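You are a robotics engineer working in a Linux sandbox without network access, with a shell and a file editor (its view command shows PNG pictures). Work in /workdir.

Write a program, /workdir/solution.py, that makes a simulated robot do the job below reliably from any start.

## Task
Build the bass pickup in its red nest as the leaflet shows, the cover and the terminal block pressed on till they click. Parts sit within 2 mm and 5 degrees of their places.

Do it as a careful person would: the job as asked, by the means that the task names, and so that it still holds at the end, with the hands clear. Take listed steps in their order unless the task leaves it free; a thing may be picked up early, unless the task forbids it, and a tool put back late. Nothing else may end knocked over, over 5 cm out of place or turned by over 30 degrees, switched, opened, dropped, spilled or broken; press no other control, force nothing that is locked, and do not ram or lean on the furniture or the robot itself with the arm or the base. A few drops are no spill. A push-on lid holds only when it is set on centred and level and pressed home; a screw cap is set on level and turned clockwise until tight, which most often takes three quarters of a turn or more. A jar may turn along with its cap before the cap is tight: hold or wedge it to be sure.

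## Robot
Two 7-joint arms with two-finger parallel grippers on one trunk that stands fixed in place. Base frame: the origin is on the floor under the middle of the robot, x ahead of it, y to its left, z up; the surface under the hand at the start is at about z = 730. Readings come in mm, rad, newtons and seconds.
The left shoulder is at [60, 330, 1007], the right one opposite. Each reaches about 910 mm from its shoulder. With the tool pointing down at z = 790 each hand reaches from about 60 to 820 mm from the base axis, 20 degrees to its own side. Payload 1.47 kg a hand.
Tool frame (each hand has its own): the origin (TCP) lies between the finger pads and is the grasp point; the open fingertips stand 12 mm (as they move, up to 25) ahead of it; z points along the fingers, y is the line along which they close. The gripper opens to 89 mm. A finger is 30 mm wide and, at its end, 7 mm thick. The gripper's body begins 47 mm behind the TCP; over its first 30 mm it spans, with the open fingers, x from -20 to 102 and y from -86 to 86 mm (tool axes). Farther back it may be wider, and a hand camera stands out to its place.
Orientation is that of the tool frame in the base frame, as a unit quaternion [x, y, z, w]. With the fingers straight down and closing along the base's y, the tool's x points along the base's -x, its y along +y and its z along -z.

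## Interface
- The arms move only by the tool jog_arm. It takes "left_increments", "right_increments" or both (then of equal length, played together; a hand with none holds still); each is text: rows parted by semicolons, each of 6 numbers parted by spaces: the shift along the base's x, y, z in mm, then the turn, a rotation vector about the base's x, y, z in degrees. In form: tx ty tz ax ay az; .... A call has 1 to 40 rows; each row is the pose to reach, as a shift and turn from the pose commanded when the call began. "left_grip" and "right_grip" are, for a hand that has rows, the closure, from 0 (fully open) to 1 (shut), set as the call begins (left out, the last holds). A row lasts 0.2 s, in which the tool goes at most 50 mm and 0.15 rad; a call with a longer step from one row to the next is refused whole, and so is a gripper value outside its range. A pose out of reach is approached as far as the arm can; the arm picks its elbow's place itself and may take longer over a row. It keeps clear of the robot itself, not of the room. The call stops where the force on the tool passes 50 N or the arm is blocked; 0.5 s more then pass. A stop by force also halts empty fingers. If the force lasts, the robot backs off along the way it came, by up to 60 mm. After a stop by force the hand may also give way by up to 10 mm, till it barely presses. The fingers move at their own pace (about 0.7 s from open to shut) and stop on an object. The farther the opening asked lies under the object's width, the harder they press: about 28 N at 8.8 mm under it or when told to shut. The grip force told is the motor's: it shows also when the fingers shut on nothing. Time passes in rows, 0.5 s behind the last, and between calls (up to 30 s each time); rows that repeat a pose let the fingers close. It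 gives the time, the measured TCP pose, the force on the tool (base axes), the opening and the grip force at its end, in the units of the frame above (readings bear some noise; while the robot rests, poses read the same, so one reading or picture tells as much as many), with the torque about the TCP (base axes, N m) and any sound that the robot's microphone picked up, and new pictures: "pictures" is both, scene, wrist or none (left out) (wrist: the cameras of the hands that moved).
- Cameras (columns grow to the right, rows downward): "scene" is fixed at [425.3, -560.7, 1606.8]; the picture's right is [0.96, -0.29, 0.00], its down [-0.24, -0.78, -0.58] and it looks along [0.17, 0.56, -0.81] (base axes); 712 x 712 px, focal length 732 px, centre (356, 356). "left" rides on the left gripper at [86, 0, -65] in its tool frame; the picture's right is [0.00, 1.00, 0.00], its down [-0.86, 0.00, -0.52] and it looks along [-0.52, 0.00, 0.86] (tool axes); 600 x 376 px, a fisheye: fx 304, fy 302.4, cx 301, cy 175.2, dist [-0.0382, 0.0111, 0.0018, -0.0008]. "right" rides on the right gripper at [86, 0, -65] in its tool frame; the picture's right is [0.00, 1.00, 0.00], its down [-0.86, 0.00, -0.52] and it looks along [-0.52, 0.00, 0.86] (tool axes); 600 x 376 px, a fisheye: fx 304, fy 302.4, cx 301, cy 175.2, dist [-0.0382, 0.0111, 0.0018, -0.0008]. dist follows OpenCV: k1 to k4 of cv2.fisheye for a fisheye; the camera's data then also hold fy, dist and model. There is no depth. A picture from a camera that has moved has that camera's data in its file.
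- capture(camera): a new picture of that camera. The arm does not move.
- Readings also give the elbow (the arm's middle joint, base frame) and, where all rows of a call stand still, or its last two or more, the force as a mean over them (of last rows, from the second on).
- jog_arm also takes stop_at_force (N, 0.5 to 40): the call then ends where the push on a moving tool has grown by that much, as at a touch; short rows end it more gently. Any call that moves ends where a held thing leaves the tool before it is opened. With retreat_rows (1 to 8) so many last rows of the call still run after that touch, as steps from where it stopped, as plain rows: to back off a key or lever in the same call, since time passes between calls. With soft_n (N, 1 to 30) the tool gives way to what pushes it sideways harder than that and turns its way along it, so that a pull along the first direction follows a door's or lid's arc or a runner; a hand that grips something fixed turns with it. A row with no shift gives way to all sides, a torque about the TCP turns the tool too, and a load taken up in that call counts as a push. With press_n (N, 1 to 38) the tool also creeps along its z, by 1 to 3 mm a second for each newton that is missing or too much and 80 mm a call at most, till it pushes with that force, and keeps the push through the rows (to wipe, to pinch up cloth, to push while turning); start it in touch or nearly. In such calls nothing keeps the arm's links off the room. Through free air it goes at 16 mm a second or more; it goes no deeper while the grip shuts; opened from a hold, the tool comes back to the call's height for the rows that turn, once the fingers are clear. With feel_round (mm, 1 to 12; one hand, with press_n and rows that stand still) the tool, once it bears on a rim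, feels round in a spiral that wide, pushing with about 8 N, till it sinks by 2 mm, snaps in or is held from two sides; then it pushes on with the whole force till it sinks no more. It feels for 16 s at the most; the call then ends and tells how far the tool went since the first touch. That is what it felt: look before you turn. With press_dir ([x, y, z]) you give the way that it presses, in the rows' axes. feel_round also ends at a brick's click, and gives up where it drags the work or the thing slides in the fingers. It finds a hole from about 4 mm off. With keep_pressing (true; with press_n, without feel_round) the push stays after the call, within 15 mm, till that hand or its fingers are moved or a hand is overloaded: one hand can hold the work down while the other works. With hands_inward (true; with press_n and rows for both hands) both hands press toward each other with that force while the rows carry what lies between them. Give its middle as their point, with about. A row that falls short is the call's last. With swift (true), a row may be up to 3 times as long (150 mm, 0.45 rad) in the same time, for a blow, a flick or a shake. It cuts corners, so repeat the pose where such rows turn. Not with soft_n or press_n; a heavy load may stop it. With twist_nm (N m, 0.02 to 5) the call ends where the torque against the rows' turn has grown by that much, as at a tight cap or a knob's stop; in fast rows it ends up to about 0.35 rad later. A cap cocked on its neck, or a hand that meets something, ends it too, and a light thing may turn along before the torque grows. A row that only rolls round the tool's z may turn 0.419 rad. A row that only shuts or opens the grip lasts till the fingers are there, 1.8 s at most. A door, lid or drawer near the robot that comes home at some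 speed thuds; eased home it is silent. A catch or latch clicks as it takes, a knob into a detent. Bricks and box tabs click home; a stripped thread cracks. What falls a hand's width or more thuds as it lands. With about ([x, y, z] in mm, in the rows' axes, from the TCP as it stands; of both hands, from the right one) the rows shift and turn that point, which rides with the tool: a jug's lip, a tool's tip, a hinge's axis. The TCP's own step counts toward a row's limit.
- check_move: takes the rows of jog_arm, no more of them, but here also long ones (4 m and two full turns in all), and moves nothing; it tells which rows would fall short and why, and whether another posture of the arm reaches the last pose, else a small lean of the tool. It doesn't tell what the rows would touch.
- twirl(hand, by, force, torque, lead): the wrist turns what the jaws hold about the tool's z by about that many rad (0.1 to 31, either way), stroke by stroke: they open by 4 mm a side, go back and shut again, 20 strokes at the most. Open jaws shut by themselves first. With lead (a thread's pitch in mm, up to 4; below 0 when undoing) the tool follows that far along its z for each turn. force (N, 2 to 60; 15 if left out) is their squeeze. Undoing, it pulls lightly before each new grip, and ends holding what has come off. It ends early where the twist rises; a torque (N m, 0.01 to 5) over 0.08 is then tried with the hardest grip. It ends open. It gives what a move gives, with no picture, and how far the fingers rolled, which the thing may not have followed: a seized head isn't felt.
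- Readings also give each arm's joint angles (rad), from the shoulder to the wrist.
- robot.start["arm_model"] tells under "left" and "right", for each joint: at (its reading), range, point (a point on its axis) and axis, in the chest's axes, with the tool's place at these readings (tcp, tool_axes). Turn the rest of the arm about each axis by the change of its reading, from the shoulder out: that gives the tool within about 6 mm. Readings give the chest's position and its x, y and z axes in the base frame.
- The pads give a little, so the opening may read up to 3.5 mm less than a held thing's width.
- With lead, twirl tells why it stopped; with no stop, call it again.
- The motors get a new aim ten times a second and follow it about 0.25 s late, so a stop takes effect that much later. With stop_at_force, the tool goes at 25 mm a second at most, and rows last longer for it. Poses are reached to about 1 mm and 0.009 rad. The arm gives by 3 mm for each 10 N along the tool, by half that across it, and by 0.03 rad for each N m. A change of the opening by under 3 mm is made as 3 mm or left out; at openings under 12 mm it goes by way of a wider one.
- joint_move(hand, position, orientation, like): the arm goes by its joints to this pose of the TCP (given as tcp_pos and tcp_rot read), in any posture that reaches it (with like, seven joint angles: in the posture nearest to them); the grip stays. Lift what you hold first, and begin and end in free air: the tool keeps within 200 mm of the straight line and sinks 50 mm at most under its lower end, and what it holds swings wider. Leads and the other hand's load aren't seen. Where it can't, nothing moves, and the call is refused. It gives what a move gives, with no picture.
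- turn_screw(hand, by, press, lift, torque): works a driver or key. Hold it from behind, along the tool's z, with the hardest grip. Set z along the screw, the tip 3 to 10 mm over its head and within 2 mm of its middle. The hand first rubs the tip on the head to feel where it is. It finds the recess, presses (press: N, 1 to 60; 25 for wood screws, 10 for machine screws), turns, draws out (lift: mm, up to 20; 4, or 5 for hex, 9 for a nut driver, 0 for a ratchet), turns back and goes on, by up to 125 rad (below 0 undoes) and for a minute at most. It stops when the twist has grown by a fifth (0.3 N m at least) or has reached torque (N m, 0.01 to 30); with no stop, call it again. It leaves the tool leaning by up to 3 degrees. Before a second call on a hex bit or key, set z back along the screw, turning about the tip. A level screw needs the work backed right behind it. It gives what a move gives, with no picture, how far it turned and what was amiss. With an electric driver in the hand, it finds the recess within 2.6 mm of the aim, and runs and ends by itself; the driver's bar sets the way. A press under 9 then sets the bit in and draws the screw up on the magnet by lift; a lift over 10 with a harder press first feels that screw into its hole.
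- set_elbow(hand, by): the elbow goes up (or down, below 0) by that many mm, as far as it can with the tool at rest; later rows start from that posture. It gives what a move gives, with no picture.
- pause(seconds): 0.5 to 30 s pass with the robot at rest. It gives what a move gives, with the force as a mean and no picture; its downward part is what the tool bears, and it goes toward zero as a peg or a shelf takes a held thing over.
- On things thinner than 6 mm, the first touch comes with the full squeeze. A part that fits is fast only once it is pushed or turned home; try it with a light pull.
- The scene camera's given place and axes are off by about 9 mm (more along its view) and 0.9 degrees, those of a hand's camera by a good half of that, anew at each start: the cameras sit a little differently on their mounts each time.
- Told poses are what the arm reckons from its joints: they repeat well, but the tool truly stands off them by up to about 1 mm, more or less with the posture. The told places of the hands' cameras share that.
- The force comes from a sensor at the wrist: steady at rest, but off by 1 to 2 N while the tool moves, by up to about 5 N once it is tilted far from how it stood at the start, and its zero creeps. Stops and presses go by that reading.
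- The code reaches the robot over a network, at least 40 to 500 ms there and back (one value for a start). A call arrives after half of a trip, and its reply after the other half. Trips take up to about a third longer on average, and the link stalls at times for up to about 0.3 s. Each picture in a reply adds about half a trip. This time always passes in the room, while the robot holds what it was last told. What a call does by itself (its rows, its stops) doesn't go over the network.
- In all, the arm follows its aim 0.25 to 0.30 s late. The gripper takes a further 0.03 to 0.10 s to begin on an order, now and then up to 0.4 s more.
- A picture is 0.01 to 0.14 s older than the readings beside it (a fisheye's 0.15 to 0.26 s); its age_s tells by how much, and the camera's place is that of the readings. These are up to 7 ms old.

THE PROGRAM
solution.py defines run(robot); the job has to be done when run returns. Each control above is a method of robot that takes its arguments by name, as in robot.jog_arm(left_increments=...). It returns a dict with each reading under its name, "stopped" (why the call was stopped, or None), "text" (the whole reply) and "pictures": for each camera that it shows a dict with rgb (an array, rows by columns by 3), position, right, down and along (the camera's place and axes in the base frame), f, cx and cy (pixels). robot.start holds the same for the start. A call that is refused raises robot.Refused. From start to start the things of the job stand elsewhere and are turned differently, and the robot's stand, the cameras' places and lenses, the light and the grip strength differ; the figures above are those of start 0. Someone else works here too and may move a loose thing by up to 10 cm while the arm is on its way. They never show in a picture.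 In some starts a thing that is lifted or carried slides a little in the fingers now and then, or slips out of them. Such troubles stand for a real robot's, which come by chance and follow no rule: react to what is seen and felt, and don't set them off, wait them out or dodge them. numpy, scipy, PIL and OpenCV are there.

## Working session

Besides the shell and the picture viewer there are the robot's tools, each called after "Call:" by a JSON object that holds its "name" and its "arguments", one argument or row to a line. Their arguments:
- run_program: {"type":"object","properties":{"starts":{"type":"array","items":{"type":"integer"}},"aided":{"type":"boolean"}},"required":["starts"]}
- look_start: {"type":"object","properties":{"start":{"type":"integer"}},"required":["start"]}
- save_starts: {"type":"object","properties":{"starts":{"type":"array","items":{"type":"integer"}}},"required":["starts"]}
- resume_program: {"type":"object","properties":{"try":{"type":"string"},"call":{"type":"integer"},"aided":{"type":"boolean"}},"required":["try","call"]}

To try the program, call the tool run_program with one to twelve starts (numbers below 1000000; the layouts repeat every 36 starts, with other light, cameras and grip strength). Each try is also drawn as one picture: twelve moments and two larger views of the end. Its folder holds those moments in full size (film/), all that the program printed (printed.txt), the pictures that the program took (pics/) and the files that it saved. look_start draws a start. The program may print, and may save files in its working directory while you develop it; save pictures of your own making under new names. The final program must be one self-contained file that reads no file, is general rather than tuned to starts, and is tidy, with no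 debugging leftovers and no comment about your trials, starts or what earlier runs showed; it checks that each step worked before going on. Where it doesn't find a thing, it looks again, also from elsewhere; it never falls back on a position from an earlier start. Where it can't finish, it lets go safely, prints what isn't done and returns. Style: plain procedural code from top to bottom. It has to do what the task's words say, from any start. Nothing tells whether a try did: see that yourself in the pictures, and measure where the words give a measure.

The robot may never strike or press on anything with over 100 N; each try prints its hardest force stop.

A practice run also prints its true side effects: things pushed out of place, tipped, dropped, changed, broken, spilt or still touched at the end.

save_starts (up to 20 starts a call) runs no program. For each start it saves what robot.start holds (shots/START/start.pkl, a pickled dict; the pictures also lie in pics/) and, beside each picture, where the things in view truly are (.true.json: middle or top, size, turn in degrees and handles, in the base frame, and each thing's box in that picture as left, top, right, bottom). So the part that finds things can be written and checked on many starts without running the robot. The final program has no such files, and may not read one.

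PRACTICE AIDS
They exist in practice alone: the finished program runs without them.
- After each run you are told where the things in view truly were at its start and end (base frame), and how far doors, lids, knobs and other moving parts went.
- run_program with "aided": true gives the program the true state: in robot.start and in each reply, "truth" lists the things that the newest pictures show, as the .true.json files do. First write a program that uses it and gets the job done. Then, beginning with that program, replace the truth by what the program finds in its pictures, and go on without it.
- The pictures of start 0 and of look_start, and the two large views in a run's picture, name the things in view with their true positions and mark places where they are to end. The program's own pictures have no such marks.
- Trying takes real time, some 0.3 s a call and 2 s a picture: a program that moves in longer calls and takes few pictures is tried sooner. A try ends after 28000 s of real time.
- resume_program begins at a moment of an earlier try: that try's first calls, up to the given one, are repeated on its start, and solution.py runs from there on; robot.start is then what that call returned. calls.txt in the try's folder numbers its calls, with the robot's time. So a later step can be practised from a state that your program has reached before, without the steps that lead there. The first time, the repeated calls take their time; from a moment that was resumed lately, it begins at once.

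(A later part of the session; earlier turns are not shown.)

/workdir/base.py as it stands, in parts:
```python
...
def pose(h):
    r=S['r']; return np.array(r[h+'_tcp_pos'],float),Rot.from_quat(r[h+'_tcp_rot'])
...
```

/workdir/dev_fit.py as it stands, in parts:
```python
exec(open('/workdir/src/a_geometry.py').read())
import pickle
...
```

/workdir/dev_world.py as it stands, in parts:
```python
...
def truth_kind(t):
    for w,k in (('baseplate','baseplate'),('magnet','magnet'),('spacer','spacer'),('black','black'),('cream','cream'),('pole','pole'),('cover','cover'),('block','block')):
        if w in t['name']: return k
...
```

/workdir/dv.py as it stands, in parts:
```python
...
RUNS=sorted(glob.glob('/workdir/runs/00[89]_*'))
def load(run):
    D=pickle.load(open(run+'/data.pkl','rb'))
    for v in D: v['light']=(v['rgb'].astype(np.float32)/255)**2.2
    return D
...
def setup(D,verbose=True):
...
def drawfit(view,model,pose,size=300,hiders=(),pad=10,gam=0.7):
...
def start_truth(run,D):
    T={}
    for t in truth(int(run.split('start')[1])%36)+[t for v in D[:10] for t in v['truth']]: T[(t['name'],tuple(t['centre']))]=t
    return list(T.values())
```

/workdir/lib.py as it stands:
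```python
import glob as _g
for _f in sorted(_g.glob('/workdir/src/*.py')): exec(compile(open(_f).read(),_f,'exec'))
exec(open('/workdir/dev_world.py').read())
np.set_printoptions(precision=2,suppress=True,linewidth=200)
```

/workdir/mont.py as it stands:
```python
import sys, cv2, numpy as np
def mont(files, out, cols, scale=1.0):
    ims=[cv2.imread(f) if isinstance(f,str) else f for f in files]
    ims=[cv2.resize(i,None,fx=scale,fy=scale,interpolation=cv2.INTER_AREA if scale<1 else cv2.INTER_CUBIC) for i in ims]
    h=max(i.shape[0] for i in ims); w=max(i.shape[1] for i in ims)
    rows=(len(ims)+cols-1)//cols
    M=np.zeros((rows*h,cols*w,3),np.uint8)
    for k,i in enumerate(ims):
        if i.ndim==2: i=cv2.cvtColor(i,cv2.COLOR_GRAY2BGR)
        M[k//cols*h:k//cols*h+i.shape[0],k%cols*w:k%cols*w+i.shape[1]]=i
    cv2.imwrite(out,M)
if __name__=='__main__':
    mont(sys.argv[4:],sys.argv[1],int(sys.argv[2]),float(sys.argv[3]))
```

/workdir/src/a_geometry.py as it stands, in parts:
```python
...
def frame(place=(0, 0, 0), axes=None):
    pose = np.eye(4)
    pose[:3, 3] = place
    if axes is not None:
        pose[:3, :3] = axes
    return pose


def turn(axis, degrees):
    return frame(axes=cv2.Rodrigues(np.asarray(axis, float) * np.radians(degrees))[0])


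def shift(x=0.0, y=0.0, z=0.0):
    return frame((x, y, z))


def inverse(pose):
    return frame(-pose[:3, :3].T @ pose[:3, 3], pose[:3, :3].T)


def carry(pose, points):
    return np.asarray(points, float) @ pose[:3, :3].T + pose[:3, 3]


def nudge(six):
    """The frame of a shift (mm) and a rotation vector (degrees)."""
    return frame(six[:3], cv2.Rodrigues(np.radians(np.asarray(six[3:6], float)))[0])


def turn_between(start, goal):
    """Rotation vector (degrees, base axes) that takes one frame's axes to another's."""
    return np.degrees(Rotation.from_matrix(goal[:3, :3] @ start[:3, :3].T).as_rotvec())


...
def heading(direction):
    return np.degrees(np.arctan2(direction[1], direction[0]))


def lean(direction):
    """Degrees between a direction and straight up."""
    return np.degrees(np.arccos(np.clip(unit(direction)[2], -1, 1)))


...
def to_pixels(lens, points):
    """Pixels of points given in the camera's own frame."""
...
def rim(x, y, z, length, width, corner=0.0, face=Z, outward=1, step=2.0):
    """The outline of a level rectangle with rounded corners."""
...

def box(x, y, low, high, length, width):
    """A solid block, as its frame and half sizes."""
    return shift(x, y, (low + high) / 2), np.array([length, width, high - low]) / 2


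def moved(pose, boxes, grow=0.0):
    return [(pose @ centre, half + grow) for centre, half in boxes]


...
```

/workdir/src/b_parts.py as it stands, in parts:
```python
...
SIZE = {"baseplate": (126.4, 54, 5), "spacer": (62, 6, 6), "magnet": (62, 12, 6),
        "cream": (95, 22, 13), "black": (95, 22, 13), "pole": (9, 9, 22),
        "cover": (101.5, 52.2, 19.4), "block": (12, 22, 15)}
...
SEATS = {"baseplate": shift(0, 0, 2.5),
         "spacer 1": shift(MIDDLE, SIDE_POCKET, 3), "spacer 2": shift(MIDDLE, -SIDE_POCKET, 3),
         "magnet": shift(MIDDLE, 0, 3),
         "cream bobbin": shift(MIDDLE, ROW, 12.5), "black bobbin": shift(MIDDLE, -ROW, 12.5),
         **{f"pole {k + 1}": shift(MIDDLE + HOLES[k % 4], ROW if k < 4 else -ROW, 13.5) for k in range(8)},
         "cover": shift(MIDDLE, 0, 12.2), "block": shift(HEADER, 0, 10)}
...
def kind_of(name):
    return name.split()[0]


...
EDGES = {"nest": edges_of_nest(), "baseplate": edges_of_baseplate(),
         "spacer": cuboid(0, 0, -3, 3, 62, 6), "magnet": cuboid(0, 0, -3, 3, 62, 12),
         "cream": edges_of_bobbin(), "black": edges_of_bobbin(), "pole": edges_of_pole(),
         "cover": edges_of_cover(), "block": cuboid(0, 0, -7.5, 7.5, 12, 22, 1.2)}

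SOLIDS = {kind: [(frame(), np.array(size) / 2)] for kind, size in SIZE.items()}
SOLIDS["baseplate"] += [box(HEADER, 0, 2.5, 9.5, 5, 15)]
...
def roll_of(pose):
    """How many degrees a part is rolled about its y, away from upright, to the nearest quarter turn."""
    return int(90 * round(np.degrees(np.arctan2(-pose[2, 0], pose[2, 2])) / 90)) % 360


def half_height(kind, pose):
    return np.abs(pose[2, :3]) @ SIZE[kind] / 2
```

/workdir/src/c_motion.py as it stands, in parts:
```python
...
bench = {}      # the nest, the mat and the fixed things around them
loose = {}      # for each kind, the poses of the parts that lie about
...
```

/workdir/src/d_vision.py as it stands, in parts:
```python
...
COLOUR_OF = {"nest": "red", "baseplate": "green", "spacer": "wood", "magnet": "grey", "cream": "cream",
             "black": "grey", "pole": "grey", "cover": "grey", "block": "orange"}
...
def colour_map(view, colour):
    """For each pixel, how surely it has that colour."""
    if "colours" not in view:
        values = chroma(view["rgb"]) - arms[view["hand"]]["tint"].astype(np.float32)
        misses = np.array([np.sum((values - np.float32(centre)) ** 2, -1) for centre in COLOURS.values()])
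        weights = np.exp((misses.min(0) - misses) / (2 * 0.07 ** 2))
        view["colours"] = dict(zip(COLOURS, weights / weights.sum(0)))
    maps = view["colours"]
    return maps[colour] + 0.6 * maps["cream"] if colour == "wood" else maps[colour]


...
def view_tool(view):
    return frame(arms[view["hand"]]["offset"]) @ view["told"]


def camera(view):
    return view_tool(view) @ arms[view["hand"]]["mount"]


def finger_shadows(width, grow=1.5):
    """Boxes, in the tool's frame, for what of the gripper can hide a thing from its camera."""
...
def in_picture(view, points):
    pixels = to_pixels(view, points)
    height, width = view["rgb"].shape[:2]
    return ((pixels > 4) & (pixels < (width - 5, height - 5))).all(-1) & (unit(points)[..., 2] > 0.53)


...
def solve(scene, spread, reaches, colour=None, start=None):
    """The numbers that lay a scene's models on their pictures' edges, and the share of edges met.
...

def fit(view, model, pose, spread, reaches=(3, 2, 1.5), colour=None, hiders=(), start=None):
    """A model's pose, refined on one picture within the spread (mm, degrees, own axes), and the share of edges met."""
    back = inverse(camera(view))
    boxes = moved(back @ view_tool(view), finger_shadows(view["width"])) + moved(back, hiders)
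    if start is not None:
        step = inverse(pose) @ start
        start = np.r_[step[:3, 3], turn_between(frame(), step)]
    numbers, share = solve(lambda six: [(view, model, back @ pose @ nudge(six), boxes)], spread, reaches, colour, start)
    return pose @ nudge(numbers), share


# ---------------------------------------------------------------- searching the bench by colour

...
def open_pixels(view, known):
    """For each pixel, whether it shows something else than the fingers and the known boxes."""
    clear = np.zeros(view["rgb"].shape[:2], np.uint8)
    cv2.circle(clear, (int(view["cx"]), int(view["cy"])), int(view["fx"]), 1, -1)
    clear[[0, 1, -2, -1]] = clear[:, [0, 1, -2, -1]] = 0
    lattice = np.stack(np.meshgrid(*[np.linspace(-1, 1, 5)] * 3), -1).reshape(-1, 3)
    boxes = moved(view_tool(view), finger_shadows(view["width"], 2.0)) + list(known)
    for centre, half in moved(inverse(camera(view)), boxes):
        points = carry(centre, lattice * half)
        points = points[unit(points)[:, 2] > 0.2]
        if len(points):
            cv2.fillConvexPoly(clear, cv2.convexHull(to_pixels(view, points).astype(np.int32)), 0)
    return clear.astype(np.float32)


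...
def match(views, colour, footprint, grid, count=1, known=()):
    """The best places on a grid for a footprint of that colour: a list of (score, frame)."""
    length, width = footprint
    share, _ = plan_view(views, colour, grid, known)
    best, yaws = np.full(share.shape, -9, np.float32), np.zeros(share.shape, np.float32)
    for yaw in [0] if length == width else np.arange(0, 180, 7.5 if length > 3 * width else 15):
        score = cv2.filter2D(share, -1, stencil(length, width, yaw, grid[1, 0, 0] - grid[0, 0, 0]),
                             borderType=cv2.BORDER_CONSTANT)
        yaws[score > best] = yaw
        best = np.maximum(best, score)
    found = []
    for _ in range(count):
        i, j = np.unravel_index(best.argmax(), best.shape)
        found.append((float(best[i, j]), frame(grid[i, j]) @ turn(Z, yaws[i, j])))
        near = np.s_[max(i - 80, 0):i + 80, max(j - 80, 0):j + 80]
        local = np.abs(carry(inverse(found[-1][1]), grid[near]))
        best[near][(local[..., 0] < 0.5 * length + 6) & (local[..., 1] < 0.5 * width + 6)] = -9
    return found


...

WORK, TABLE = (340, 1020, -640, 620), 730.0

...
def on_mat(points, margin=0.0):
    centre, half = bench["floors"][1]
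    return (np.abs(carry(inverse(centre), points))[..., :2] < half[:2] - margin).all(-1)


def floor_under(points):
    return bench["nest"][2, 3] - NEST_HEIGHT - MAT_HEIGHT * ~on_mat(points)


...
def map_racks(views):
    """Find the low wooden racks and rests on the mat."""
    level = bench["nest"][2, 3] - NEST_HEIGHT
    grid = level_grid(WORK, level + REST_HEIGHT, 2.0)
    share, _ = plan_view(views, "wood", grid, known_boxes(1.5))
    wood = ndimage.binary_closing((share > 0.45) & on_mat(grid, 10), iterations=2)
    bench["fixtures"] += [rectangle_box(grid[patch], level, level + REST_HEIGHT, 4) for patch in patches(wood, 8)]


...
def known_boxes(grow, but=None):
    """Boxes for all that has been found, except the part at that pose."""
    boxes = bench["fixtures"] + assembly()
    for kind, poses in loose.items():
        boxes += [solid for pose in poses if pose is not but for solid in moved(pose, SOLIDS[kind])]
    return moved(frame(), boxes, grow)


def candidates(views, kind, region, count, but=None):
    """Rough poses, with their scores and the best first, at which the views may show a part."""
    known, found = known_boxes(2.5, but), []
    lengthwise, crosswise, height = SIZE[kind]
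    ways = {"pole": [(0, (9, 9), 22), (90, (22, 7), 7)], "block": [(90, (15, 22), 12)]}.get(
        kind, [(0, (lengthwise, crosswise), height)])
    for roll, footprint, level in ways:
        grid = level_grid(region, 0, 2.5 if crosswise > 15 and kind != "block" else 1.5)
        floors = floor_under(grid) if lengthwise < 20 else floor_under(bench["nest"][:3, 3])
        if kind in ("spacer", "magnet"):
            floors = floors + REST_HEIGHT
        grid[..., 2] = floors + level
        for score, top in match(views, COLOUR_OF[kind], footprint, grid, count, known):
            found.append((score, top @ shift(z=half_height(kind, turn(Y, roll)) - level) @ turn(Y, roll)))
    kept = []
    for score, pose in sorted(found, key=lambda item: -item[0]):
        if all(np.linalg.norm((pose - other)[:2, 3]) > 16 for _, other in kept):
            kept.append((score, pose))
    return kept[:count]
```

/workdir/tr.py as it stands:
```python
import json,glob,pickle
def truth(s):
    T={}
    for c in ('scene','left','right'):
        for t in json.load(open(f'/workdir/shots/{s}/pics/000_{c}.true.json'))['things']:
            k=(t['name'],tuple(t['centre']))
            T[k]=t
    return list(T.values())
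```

View /workdir/v/a.png

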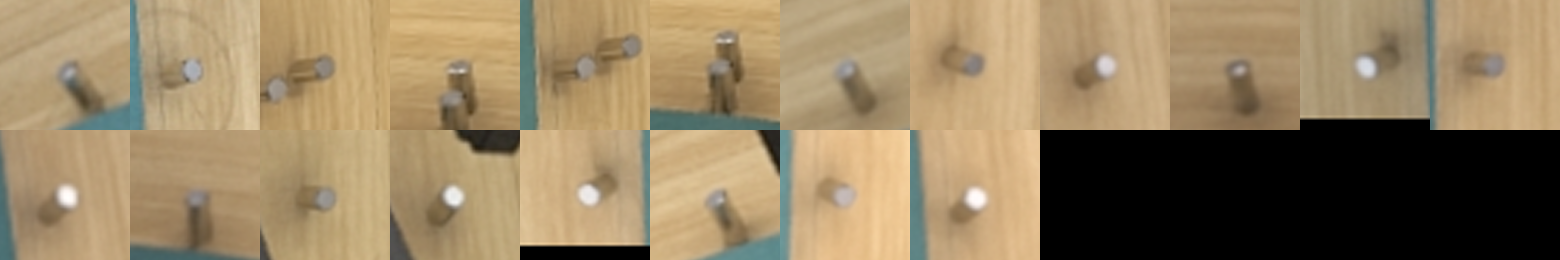

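```bash
cd /workdir && python3 - <<'E'
s=open('src/d_vision.py').read()
s=s.replace('''    return maps[colour] + 0.6 * maps["cream"] if colour == "wood" else maps[colour]''','''    return maps[colour] + 0.6 * maps["cream"] if colour in ("wood", "grey") else maps[colour]''')
a=s.index("def fit(view"); b=s.index("# ---------------------------------------------------------------- searching the bench")
s=s[:a]+'''def fit(views, model, pose, spread, reaches=(3, 2, 1.5), colour=None, hiders=(), start=None):
    """A model's pose, refined on pictures within the spread (mm, degrees, own axes), and the share of edges met."""
    backs = [inverse(camera(view)) for view in views]
    boxes = [moved(back @ view_tool(view), finger_shadows(view["width"])) + moved(back, hiders)
             for view, back in zip(views, backs)]
    if start is not None:
        step = inverse(pose) @ start
        start = np.r_[step[:3, 3], turn_between(frame(), step)]

    def scene(six):
        trial = pose @ nudge(six)
        return [(view, model, back @ trial, hiding) for view, back, hiding in zip(views, backs, boxes)]

    numbers, share = solve(scene, spread, reaches, colour, start)
    return pose @ nudge(numbers), share


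'''+s[b:]
a=s.index("    lattice = np.stack("); b=s.index("    return clear.astype(np.float32)")
s=s[:a]+'''    boxes = moved(view_tool(view), finger_shadows(view["width"], 2.0)) + list(known)
    for centre, half in moved(inverse(camera(view)), boxes):
        for outline in to_pixels(view, carry(centre, CUBE_FACES * half)):
            cv2.fillPoly(clear, [outline.round().astype(np.int32)], 0)
'''+s[b:]
s=s.replace("WORK, TABLE = (340, 1020, -640, 620), 730.0","WORK, TABLE = (340, 960, -640, 620), 730.0")
s=s.replace("on_mat(grid, 10), iterations=2)","on_mat(grid, 25), iterations=2)")
s+='''

def upright_spread(pose, sideways, up, tip, spin):
    """Spreads for a fit, in the axes of a part that may lie rolled."""
    lying = roll_of(pose) % 180
    return [up, sideways, sideways, spin, tip, tip] if lying else [sideways, sideways, up, tip, tip, spin]


def outline_fit(views, kind, pose, but=None):
    """A rough pose, refined on the outline of the part's colour."""
    tips = SIZE[kind][0] > 70
    spread = upright_spread(pose, 5, 6 if tips or kind in ("spacer", "magnet") else 1.5, 5 if tips else 0, 6)
    pixels_per_mm = max(300 / np.linalg.norm(camera(view)[:3, 3] - pose[:3, 3]) for view in views)
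    reaches = [max(reach * pixels_per_mm, 2.5) for reach in ((8, 6, 4, 3, 2, 1) if tips else (4, 3, 2, 1))]
    return fit(views, OUTLINES[kind], pose, spread, reaches, COLOUR_OF[kind], known_boxes(0, but))


def map_poles(views, region, least, but=None):
    """Bring the list of loose poles up to date with those that the views show in a region."""
    poles, loose["pole"] = loose.get("pole", []), []
    found = [pose for score, pose in candidates(views, "pole", region, 8, but) if score > least]
    loose["pole"] = found + [pose for pose in poles if all(np.linalg.norm((pose - new)[:2, 3]) > 10 for new in found)]


def map_parts(views):
    """Find all the parts that are not in yet, the most telling ones first."""
    loose.clear()
    del bench["fixtures"][1:]
    for kind in ("baseplate", "block", "cream", "cover", "magnet", "spacer", "black"):
        wanted = sum(kind_of(name) == kind for name in SEATS if name not in fitted)
        found = [pose for score, pose in candidates(views, kind, WORK, wanted) if score > 0.25] if wanted else []
        loose[kind] = [outline_fit(views, kind, pose)[0] for pose in found]
    map_racks(views)
    map_poles(views, WORK, 0.4)
'''
s=s.replace('''    found = []
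    for _ in range(count):
        i, j''','''    found = []
    for _ in range(count):
        i, j''')
s=s.replace("if all(np.linalg.norm((pose - other)[:2, 3]) > 16 for _, other in kept):","if all(np.linalg.norm((pose - other)[:2, 3]) > (18 if roll_of(pose) else 12) for _, other in kept):")
open('src/d_vision.py','w').write(s)
s=open('src/a_geometry.py').read()
s=s.replace('''def box(x, y, low''','''def cube_faces():
    """The outlines of the six faces of a cube that spans -1 to 1, as rows of points."""
    run, ones = np.linspace(-1, 1, 8), np.ones(8)
    square = np.stack([np.r_[run, ones, -run, -ones], np.r_[-ones, run, ones, -run], np.ones(32)], 1)
    return np.array([np.roll(square * side, axis, 1) for side in (1, -1) for axis in range(3)])


CUBE_FACES = cube_faces()


def box(x, y, low''')
open('src/a_geometry.py','w').write(s)
s=open('src/b_parts.py').read()
s=s.replace('''SOLIDS = {kind''','''OUTLINES = {kind: np.vstack([rim(0, 0, s * height / 2, length, width, corner, face=s * Z) for s in (1, -1)])
            for kind, corner in (("baseplate", 3), ("cream", 9), ("black", 9), ("cover", 3))
            for length, width, height in [SIZE[kind]]}
OUTLINES.update({kind: EDGES[kind] for kind in ("spacer", "magnet", "pole", "block")})

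SOLIDS = {kind''',1)
open('src/b_parts.py','w').write(s)
E
cat > t9.py <<'E'
exec(open('dv.py').read())
for run in RUNS:
    D=load(run); t0=time.process_time(); V=setup(D,False); T=start_truth(run,D); out=run[-8:]+' %.0f %.1f'%(heading(bench['nest'][:3,0]),bench['nest'][2,3])
    map_parts(V)
    for kind in loose:
        tt=[t for t in T if truth_kind(t)==kind]; out+=' |'+kind[:3]
        for p in loose[kind]:
            c=carry(p,[0,0,7.5 if kind=='baseplate' else 0])
            t=min(tt,key=lambda t:np.linalg.norm(t['centre']-c)); e=c-t['centre']
            out+=' %.0f'%np.linalg.norm(e[:2])+('L'*(roll_of(p)>0) if kind=='pole' else ',%.0f,%.0f'%(e[2],(heading(p[:3,1])-90-t['yaw']+90)%180-90))
            if SIZE[kind][0]>70: out+='(%.0f/%d)'%(lean(p[:3,2]),t['tilt'])
    loose['pole']=[]; c=candidates(V,'pole',WORK,10)
    print(out,' '.join('%.2f'%s for s,_ in c[6:]),len(bench['fixtures']),'%.1fs'%(time.process_time()-t0))
E
python3 t9.py
```

```text
_start17 -90 759.9 |bas 0,-2,-2(11/7) |blo 1,1,3 |cre 2,2,0(1/0) |cov 2,1,0(9/0) |mag 1,1,-0 |spa 1,0,0 1,0,-0 |bla 0,0,-1(11/0) |pol 0 2 2 2 2 2 2 2 0.91 0.83 0.48 0.40 5 4.4s
8_start2 -90 759.7 |bas 2,-4,-1(15/12) |blo 2,-2,2 |cre 2,1,1(10/0) |cov 3,2,-3(20/11) |mag 1,0,0 |spa 1,-0,0 1,-0,0 |bla 1,-2,0(5/0) |pol 2 0 1 2 2 1 2 2L 0.91 0.71 0.52 0.37 5 4.1s
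start104 -90 760.1 |bas 1,-1,-1(12/10) |blo 2,-2,-5 |cre 2,3,0(2/0) |cov 1,-4,-0(1/0) |mag 2,1,0 |spa 2,1,-0 1,1,0 |bla 1,-0,-3(7/0) |pol 2 1 1 2 2 4 2 1L 0.71 0.63 0.59 0.58 6 4.2s
start107 -90 760.7 |bas 1,-1,0(7/6) |blo 2,-1,2 |cre 2,1,-0(2/0) |cov 2,-2,3(11/0) |mag 1,1,-0 |spa 2,1,-0 1,1,-0 |bla 1,-0,-0(2/0) |pol 1 2 1 2 2 3 2 3 0.74 0.72 0.51 0.50 5 4.2s
_start39 -90 759.9 |bas 1,-2,1(15/14) |blo 1,-2,-1 |cre 2,2,-0(7/0) |cov 4,2,-1(14/8) |mag 1,0,0 |spa 0,0,0 0,0,0 |bla 0,0,1(3/0) |pol 1 0 2 1 1 1 2 2 0.82 0.75 0.67 0.62 5 4.3s
_start43 -90 760.0 |bas 1,1,-1(9/6) |blo 1,-1,-1 |cre 1,1,-1(1/0) |cov 3,-2,1(4/0) |mag 1,0,0 |spa 0,1,0 0,1,0 |bla 1,-1,-0(5/0) |pol 2 2 2 2 2 2 4 0L 0.75 0.67 0.51 0.42 6 4.3s
_start47 -90 759.7 |bas 1,-3,0(4/4) |blo 2,-1,6 |cre 2,2,0(2/0) |cov 4,0,1(9/0) |mag 0,0,1 |spa 0,-0,0 1,0,1 |bla 1,-4,-1(11/7) |pol 1 1 1 1 2 2 1 2 0.74 0.66 0.61 0.38 5 4.5s
_start49 -90 759.8 |bas 1,-1,0(4/0) |blo 8,0,-81 |cre 1,1,1(8/0) |cov 2,-4,-1(13/10) |mag 1,1,-0 |spa 1,0,1 1,0,0 |bla 2,0,1(3/0) |pol 2 2 2 0 2 2 2 4 0.82 0.81 0.55 0.55 7 4.3s
_start57 -90 759.9 |bas 1,-2,1(5/4) |blo 2,-0,3 |cre 2,1,0(5/0) |cov 5,-4,2(14/0) |mag 0,0,-0 |spa 0,0,1 0,1,0 |bla 1,-2,1(9/0) |pol 0 0 0 0 2 2 0 1 0.75 0.66 0.54 0.53 6 4.3s
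_start65 -90 759.9 |bas 2,-2,0(3/0) |blo 2,-1,-1 |cre 3,3,0(4/0) |cov 5,-3,1(4/0) |mag 1,0,0 |spa 0,1,0 0,1,-0 |bla 1,0,-2(5/0) |pol 1 2 2 2 3 3 2 3 0.85 0.83 0.37 0.36 6 4.1s
_start70 -90 759.8 |bas 0,-1,0(5/4) |blo 2,-1,4 |cre 0,2,-0(7/0) |cov 1,-2,2(5/0) |mag 0,1,-0 |spa 0,1,0 1,-0,-0 |bla 0,-6,1(15/10) |pol 2 1 1 1 0 2 2 2 0.87 0.72 0.56 0.54 4 4.1s
_start80 -90 759.1 |bas 1,-1,1(11/6) |blo 1,-2,-3 |cre 1,1,0(3/0) |cov 1,0,-1(8/0) |mag 1,-1,0 |spa 1,0,1 0,-0,0 |bla 0,-1,-0(4/0) |pol 1 1 0 2 1 1 0 0L 0.87 0.74 0.48 0.47 5 4.2s
_start87 -90 760.4 |bas 1,-1,0(4/4) |blo 2,2,-6 |cre 2,2,-0(5/0) |cov 1,2,-0(5/0) |mag 1,1,0 |spa 1,1,0 1,1,-0 |bla 3,-3,-1(25/22) |pol 1 1 1 1 0 2 2 1 0.90 0.76 0.38 0.38 5 4.2s
_start98 -90 759.8 |bas 1,-3,-1(11/10) |blo 4,-9,32 |cre 2,1,1(1/0) |cov 1,1,0(20/0) |mag 1,-0,0 |spa 1,-1,0 1,0,0 |bla 0,-2,-0(4/0) |pol 0 0 1 1 1 1 0 2 0.90 0.83 0.57 0.53 5 4.4s
```

```bash
cd /workdir && python3 - <<'E'
s=open('src/d_vision.py').read()
a=s.index("def outline_fit"); b=s.index("def map_poles")
s=s[:a]+'''def refine(views, kind, rough, but=None):
    """The pose of a loose part from a rough one, and the share of its edges that the views bear out."""
    hiders = [solid for solid in known_boxes(0, but)[1:] if np.linalg.norm(solid[0][:3, 3] - rough[:3, 3]) < 170]
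    views = sorted(views, key=lambda view: np.linalg.norm(camera(view)[:3, 3] - rough[:3, 3]))
    views = [view for view in views if in_picture(view, carry(inverse(camera(view)), rough[:3, 3]))][:3] or views[:1]
    scale = 300 / np.linalg.norm(camera(views[0])[:3, 3] - rough[:3, 3])
    wide = [max(reach * scale, 2.5) for reach in (7, 5, 3, 2, 1)]

    def outlined(pose, up, tip, reaches):
        spread = upright_spread(pose, 5, up, tip, 6)
        return fit(views, OUTLINES[kind], pose, spread, reaches, COLOUR_OF[kind], hiders)[0]

    def edged(pose, start, up, tip):
        spread = upright_spread(pose, 4, up, tip, 5)
        return fit(views, EDGES[kind], pose, spread, (max(1.6 * scale, 3), 3, 2, 1.5, 1.5), None, hiders, start)

    if SIZE[kind][0] < 70:
        return edged(rough, outlined(rough, 0.5, 0, wide[2:]), 0.5, 0.3)
    level, free = outlined(rough, 0, 0, wide), outlined(rough, 6, 5, wide)
    half = free @ nudge(np.r_[0, 0, 0, turn_between(frame(), inverse(free) @ level) / 2])
    flips = [frame(), turn(Z, 180)] if kind == "baseplate" else [frame()]
    pose, _ = max((edged(rough @ flip, start @ flip, 6, 8) for start in (level, free, half) for flip in flips),
                  key=lambda result: result[1])
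    return edged(pose, None, 6, 8)


'''+s[b:]
s=s.replace("loose[kind] = [outline_fit(views, kind, pose)[0] for pose in found]","loose[kind] = [refine(views, kind, pose)[0] for pose in found]")
open('src/d_vision.py','w').write(s)
E
python3 t9.py
```

```text
_start17 -90 759.9 |bas 1,-0,-1(7/7) |blo 0,-1,-1 |cre 2,-2,0(0/0) |cov 1,-1,-1(1/0) |mag 1,0,-0 |spa 1,-0,-0 1,-0,-1 |bla 1,-1,-0(1/0) |pol 0 2 2 2 2 2 2 2 0.91 0.83 0.48 0.40 5 4.7s
8_start2 -90 759.7 |bas 1,-2,-0(12/12) |blo 1,-1,0 |cre 2,0,0(1/0) |cov 0,-1,-2(11/11) |mag 1,-1,0 |spa 1,-1,0 2,-1,-0 |bla 0,0,-0(1/0) |pol 2 0 1 2 2 1 2 2L 0.91 0.71 0.52 0.37 5 4.7s
start104 -90 760.1 |bas 1,0,-1(10/10) |blo 1,-1,-3 |cre 2,1,0(1/0) |cov 2,-1,-0(1/0) |mag 2,-0,-0 |spa 3,0,0 2,-1,0 |bla 1,0,0(1/0) |pol 2 1 1 2 2 4 2 1L 0.71 0.64 0.59 0.53 5 4.7s
start107 -90 760.7 |bas 1,1,1(7/6) |blo 1,-0,-1 |cre 1,3,-0(1/0) |cov 1,-1,-0(1/0) |mag 1,1,0 |spa 2,1,0 2,1,-0 |bla 1,1,0(0/0) |pol 1 2 1 2 2 3 2 3 0.74 0.72 0.51 0.50 5 4.7s
_start39 -90 759.9 |bas 1,-0,0(14/14) |blo 1,-1,0 |cre 1,1,-0(1/0) |cov 1,0,-1(8/8) |mag 1,-1,0 |spa 1,-0,0 1,-0,-0 |bla 0,0,0(1/0) |pol 1 0 2 1 1 1 2 2 0.82 0.75 0.67 0.62 5 4.9s
_start43 -90 760.0 |bas 2,1,-0(6/6) |blo 1,-1,-1 |cre 2,-1,1(3/0) |cov 1,-1,0(0/0) |mag 1,-0,0 |spa 1,-1,-0 0,-1,0 |bla 0,-0,-0(1/0) |pol 2 2 2 2 2 2 4 0L 0.75 0.67 0.51 0.42 5 4.9s
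_start47 -90 759.7 |bas 1,-1,0(4/4) |blo 1,-0,1 |cre 3,2,0(1/0) |cov 1,0,-0(2/0) |mag 1,-1,-0 |spa 1,-0,-0 0,-0,1 |bla 2,4,0(8/7) |pol 1 1 1 1 2 2 1 2 0.74 0.66 0.53 0.39 5 4.6s
_start49 -90 759.8 |bas 1,-0,-0(0/0) |blo 6,-1,-82 |cre 1,-1,0(0/0) |cov 1,-1,-1(11/10) |mag 1,-1,1 |spa 1,-0,0 1,-0,-0 |bla 1,-0,1(1/0) |pol 2 2 2 0 2 2 2 4 0.82 0.81 0.55 0.55 6 4.5s
_start57 -90 759.9 |bas 0,-1,1(4/4) |blo 2,-1,1 |cre 1,1,-0(1/0) |cov 1,-1,-0(1/0) |mag 1,-1,-0 |spa 1,-1,0 1,-1,0 |bla 1,-1,0(3/0) |pol 0 0 0 0 2 2 0 1 0.75 0.66 0.57 0.54 5 4.6s
_start65 -90 759.9 |bas 1,-1,-0(0/0) |blo 1,-1,1 |cre 2,1,0(2/0) |cov 1,-0,0(1/0) |mag 2,-0,0 |spa 0,-0,-0 0,-0,-0 |bla 1,-1,-1(1/0) |pol 1 2 2 2 3 3 2 3 0.85 0.83 0.37 0.33 5 4.6s
_start70 -90 759.8 |bas 0,0,-0(4/4) |blo 1,-1,3 |cre 0,1,-0(1/0) |cov 2,-0,1(1/0) |mag 1,-1,0 |spa 1,0,-0 0,-0,-2 |bla 1,0,1(12/10) |pol 2 1 1 1 0 2 2 2 0.87 0.72 0.54 0.51 4 4.7s
_start80 -90 759.1 |bas 0,-2,0(6/6) |blo 1,-1,0 |cre 1,-1,0(0/0) |cov 0,-2,-0(1/0) |mag 2,-1,-0 |spa 1,-1,-2 2,-1,0 |bla 0,0,0(2/0) |pol 1 1 0 2 1 1 0 0L 0.87 0.74 0.48 0.47 6 4.9s
_start87 -90 760.4 |bas 0,-0,0(4/4) |blo 1,-0,-1 |cre 2,1,0(1/0) |cov 1,-2,-0(1/0) |mag 1,0,0 |spa 2,0,-1 2,0,-2 |bla 1,-1,-1(16/22) |pol 1 1 1 1 0 2 2 1 0.90 0.76 0.40 0.38 5 4.9s
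_start98 -90 759.8 |bas 1,-1,-1(11/10) |blo 6,-11,30 |cre 2,0,1(0/0) |cov 1,-1,-0(0/0) |mag 1,-1,-0 |spa 1,-0,-1 1,-0,-1 |bla 0,-1,-0(0/0) |pol 0 0 1 1 1 1 0 2 0.90 0.83 0.57 0.53 7 5.2s
```

```bash
cd /workdir && python3 - <<'E'
s=open('src/d_vision.py').read()
s=s.replace('''    if SIZE[kind][0] < 70:
        return edged(rough, outlined(rough, 0.5, 0, wide[2:]), 0.5, 0.3)
''','''    if kind == "pole":
        return edged(rough, None, 0.7, 0)
    if kind == "block":
        place, yaw = rough[:3, 3], heading(rough[:3, 1]) - 90
        ways = [shift(*place[:2], floor_under(place) + half_height(kind, turn(Y, roll))) @ turn(Z, yaw + spin) @ turn(Y, roll)
                for roll in (90, 0) for spin in (0, 45, 90, 135)]
        return max((edged(way, outlined(way, 0.5, 0, wide[1:]), 1, 0.3) for way in ways), key=lambda result: result[1])
    if kind in ("spacer", "magnet"):
        return edged(rough, outlined(rough, 0.5, 0, wide[2:]), 1.5, 0.3)
''')
s=s.replace('''        spread = upright_spread(pose, 5, up, tip, 6)
''','''        spread = upright_spread(pose, 5, up, tip, 15)
''')
s=s.replace('''        spread = upright_spread(pose, 4, up, tip, 5)
''','''        spread = upright_spread(pose, 4, up, tip, 0 if kind == "pole" and not roll_of(pose) else 15)
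''')
open('src/d_vision.py','w').write(s)
E
cat > t12.py <<'E'
exec(open('dv.py').read())
import sys,collections
kinds=sys.argv[1].split(','); ims=[]
for run in RUNS:
    D=load(run); V=setup(D,False); map_parts(V); out=run[-4:]
    for v in D[10:]:
        k=v['tag'].rstrip('2')
        if k not in kinds: continue
        g=min(loose[k],key=lambda p:np.linalg.norm(p[:3,3]-v['guess'][:3,3])); x,y=g[:2,3]; t0=time.process_time()
        c=candidates([v],k,(x-120,x+120,y-120,y+120),1,g)[0] if k!='pole' else candidates([v],k,(x-20,x+20,y-20,y+20),1,g)[0]
        p,sh=refine([v],k,c[1],g); p2,sh2=refine([v],k,g,g)
        tt=[t for t in v['truth'] if truth_kind(t)==k]
        cen=carry(p,[0,0,7.5 if k=='baseplate' else 0])
        if tt:
            t=min(tt,key=lambda t:np.linalg.norm(t['centre']-cen)); e=cen-t['centre']
            out+=' |%s %.2f %.2f/%.2f %.1f,%.1f'%(k[:3],c[0],sh,sh2,np.linalg.norm(e[:2]),e[2])+('' if k=='pole' and not roll_of(p) else ',%.1f(%.0f/%d)'%((heading(p[:3,1])-90-t['yaw']+(180 if k=='baseplate' else 90))%(360 if k=='baseplate' else 180)-(180 if k=='baseplate' else 90),lean(p[:3,2]),t['tilt']))
        else: out+=' |%s %.2f %.2f/%.2f notruth'%(k[:3],c[0],sh,sh2)
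        ims.append(drawfit(v,EDGES[k],p,int(sys.argv[2])))
    print(out)
mont(ims[:int(sys.argv[3])],'v/a.png',1700//int(sys.argv[2]))
E
python3 t12.py baseplate,cover,black,cream 280 30
```

```text
rt17 |bas 0.90 0.55/0.55 0.2,0.5,-0.6(7/7) |cre 0.61 0.95/0.95 0.8,0.3,0.2(1/0) |bla 0.90 0.60/0.60 1.7,0.5,-0.3(2/0) |cov 0.83 0.50/0.05 14.2,-0.7,0.6(1/0)
art2 |bas 0.85 0.59/0.59 0.5,-0.6,0.0(12/12) |cre 0.60 0.91/0.91 0.8,0.3,0.3(1/0) |bla 0.78 0.67/0.67 0.2,0.9,-0.4(1/0) |cov 0.78 0.79/0.79 0.7,-0.4,-1.4(11/11)
t104 |bas 0.72 0.22/0.45 13.9,-1.9,1.3(2/10) |cre 0.12 0.12/0.36 64.8,-3.5,51.6(5/0) |bla 0.83 0.60/0.60 1.2,0.9,-0.1(1/0) |cov 0.84 0.61/0.61 1.1,-0.9,0.2(0/0)
t107 |bas 0.60 0.60/0.60 0.4,-0.1,0.4(6/6) |cre 0.31 0.17/0.94 9.2,-3.2,16.4(3/0) |bla 0.79 0.74/0.02 0.8,1.9,-0.4(1/0) |cov 0.80 0.73/0.73 1.3,-0.6,-0.3(0/0)
rt39 |bas 0.73 0.61/0.61 0.3,-0.8,-0.1(14/14) |cre 0.70 0.93/0.93 0.4,0.6,-0.3(1/0) |bla 0.86 0.63/0.63 0.1,0.6,0.3(1/0) |cov 0.72 0.83/0.83 0.6,-0.4,-0.2(8/8)
rt43 |bas 0.84 0.62/0.62 0.7,0.2,-0.2(6/6) |cre 0.71 0.94/0.94 1.3,0.2,-0.3(1/0) |bla 0.79 0.55/0.55 0.8,1.1,-0.0(1/0) |cov 0.82 0.70/0.70 1.3,-1.3,0.4(0/0)
rt47 |bas 0.95 0.43/0.43 0.4,-1.0,0.1(4/4) |cre 0.66 0.94/0.94 0.6,0.2,0.2(1/0) |bla 0.77 0.60/0.60 0.5,0.1,0.1(7/7) |cov 0.86 0.76/0.76 1.4,-1.1,-0.6(0/0)
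rt49 |bas 0.79 0.47/0.47 0.6,-1.2,-0.4(2/0) |cre 0.70 0.96/0.96 1.1,-0.3,0.1(2/0) |bla 0.87 0.46/0.46 1.2,-1.2,0.5(1/0) |cov 0.80 0.74/0.74 0.6,-1.1,-0.9(10/10)
rt57 |bas 0.91 0.41/0.41 0.5,-1.1,0.4(4/4) |cre 0.62 0.93/0.93 1.1,0.3,0.0(1/0) |bla 0.82 0.46/0.46 0.2,0.5,0.3(1/0) |cov 0.84 0.67/0.67 0.5,-1.0,-0.1(0/0)
rt65 |bas 0.92 0.55/0.55 0.7,0.2,-0.0(0/0) |cre 0.62 0.89/0.89 0.3,0.3,-0.4(1/0) |bla 0.84 0.56/0.56 0.6,0.4,-0.2(1/0) |cov 0.82 0.34/0.34 6.7,-1.2,-0.1(1/0)
rt70 |bas 0.48 0.52/0.52 1.1,-2.0,0.1(5/4) |cre 0.67 0.94/0.94 0.2,-1.3,-0.2(0/0) |bla 0.65 0.61/0.61 1.1,1.1,0.9(11/10) |cov 0.81 0.59/0.59 0.5,-1.5,0.2(1/0)
rt80 |bas 0.90 0.68/0.68 1.0,-0.4,0.4(6/6) |cre 0.75 0.94/0.94 1.1,-0.5,0.1(1/0) |bla 0.82 0.65/0.65 0.5,0.1,0.4(1/0) |cov 0.87 0.67/0.67 0.9,-1.8,-0.5(1/0)
rt87 |bas 0.94 0.47/0.47 0.9,-0.7,0.5(4/4) |cre 0.56 0.94/0.94 1.4,0.7,-0.3(1/0) |bla 0.68 0.49/0.61 2.2,-3.2,-1.8(15/22) |cov 0.80 0.62/0.62 1.0,0.5,0.1(1/0)
rt98 |bas 0.74 0.25/0.48 12.4,0.4,1.9(4/10) |cre 0.66 0.80/0.80 0.4,0.1,0.5(1/0) |bla 0.86 0.60/0.60 0.8,0.9,0.2(1/0) |cov 0.77 0.73/0.73 0.7,-1.6,-0.4(0/0)
```

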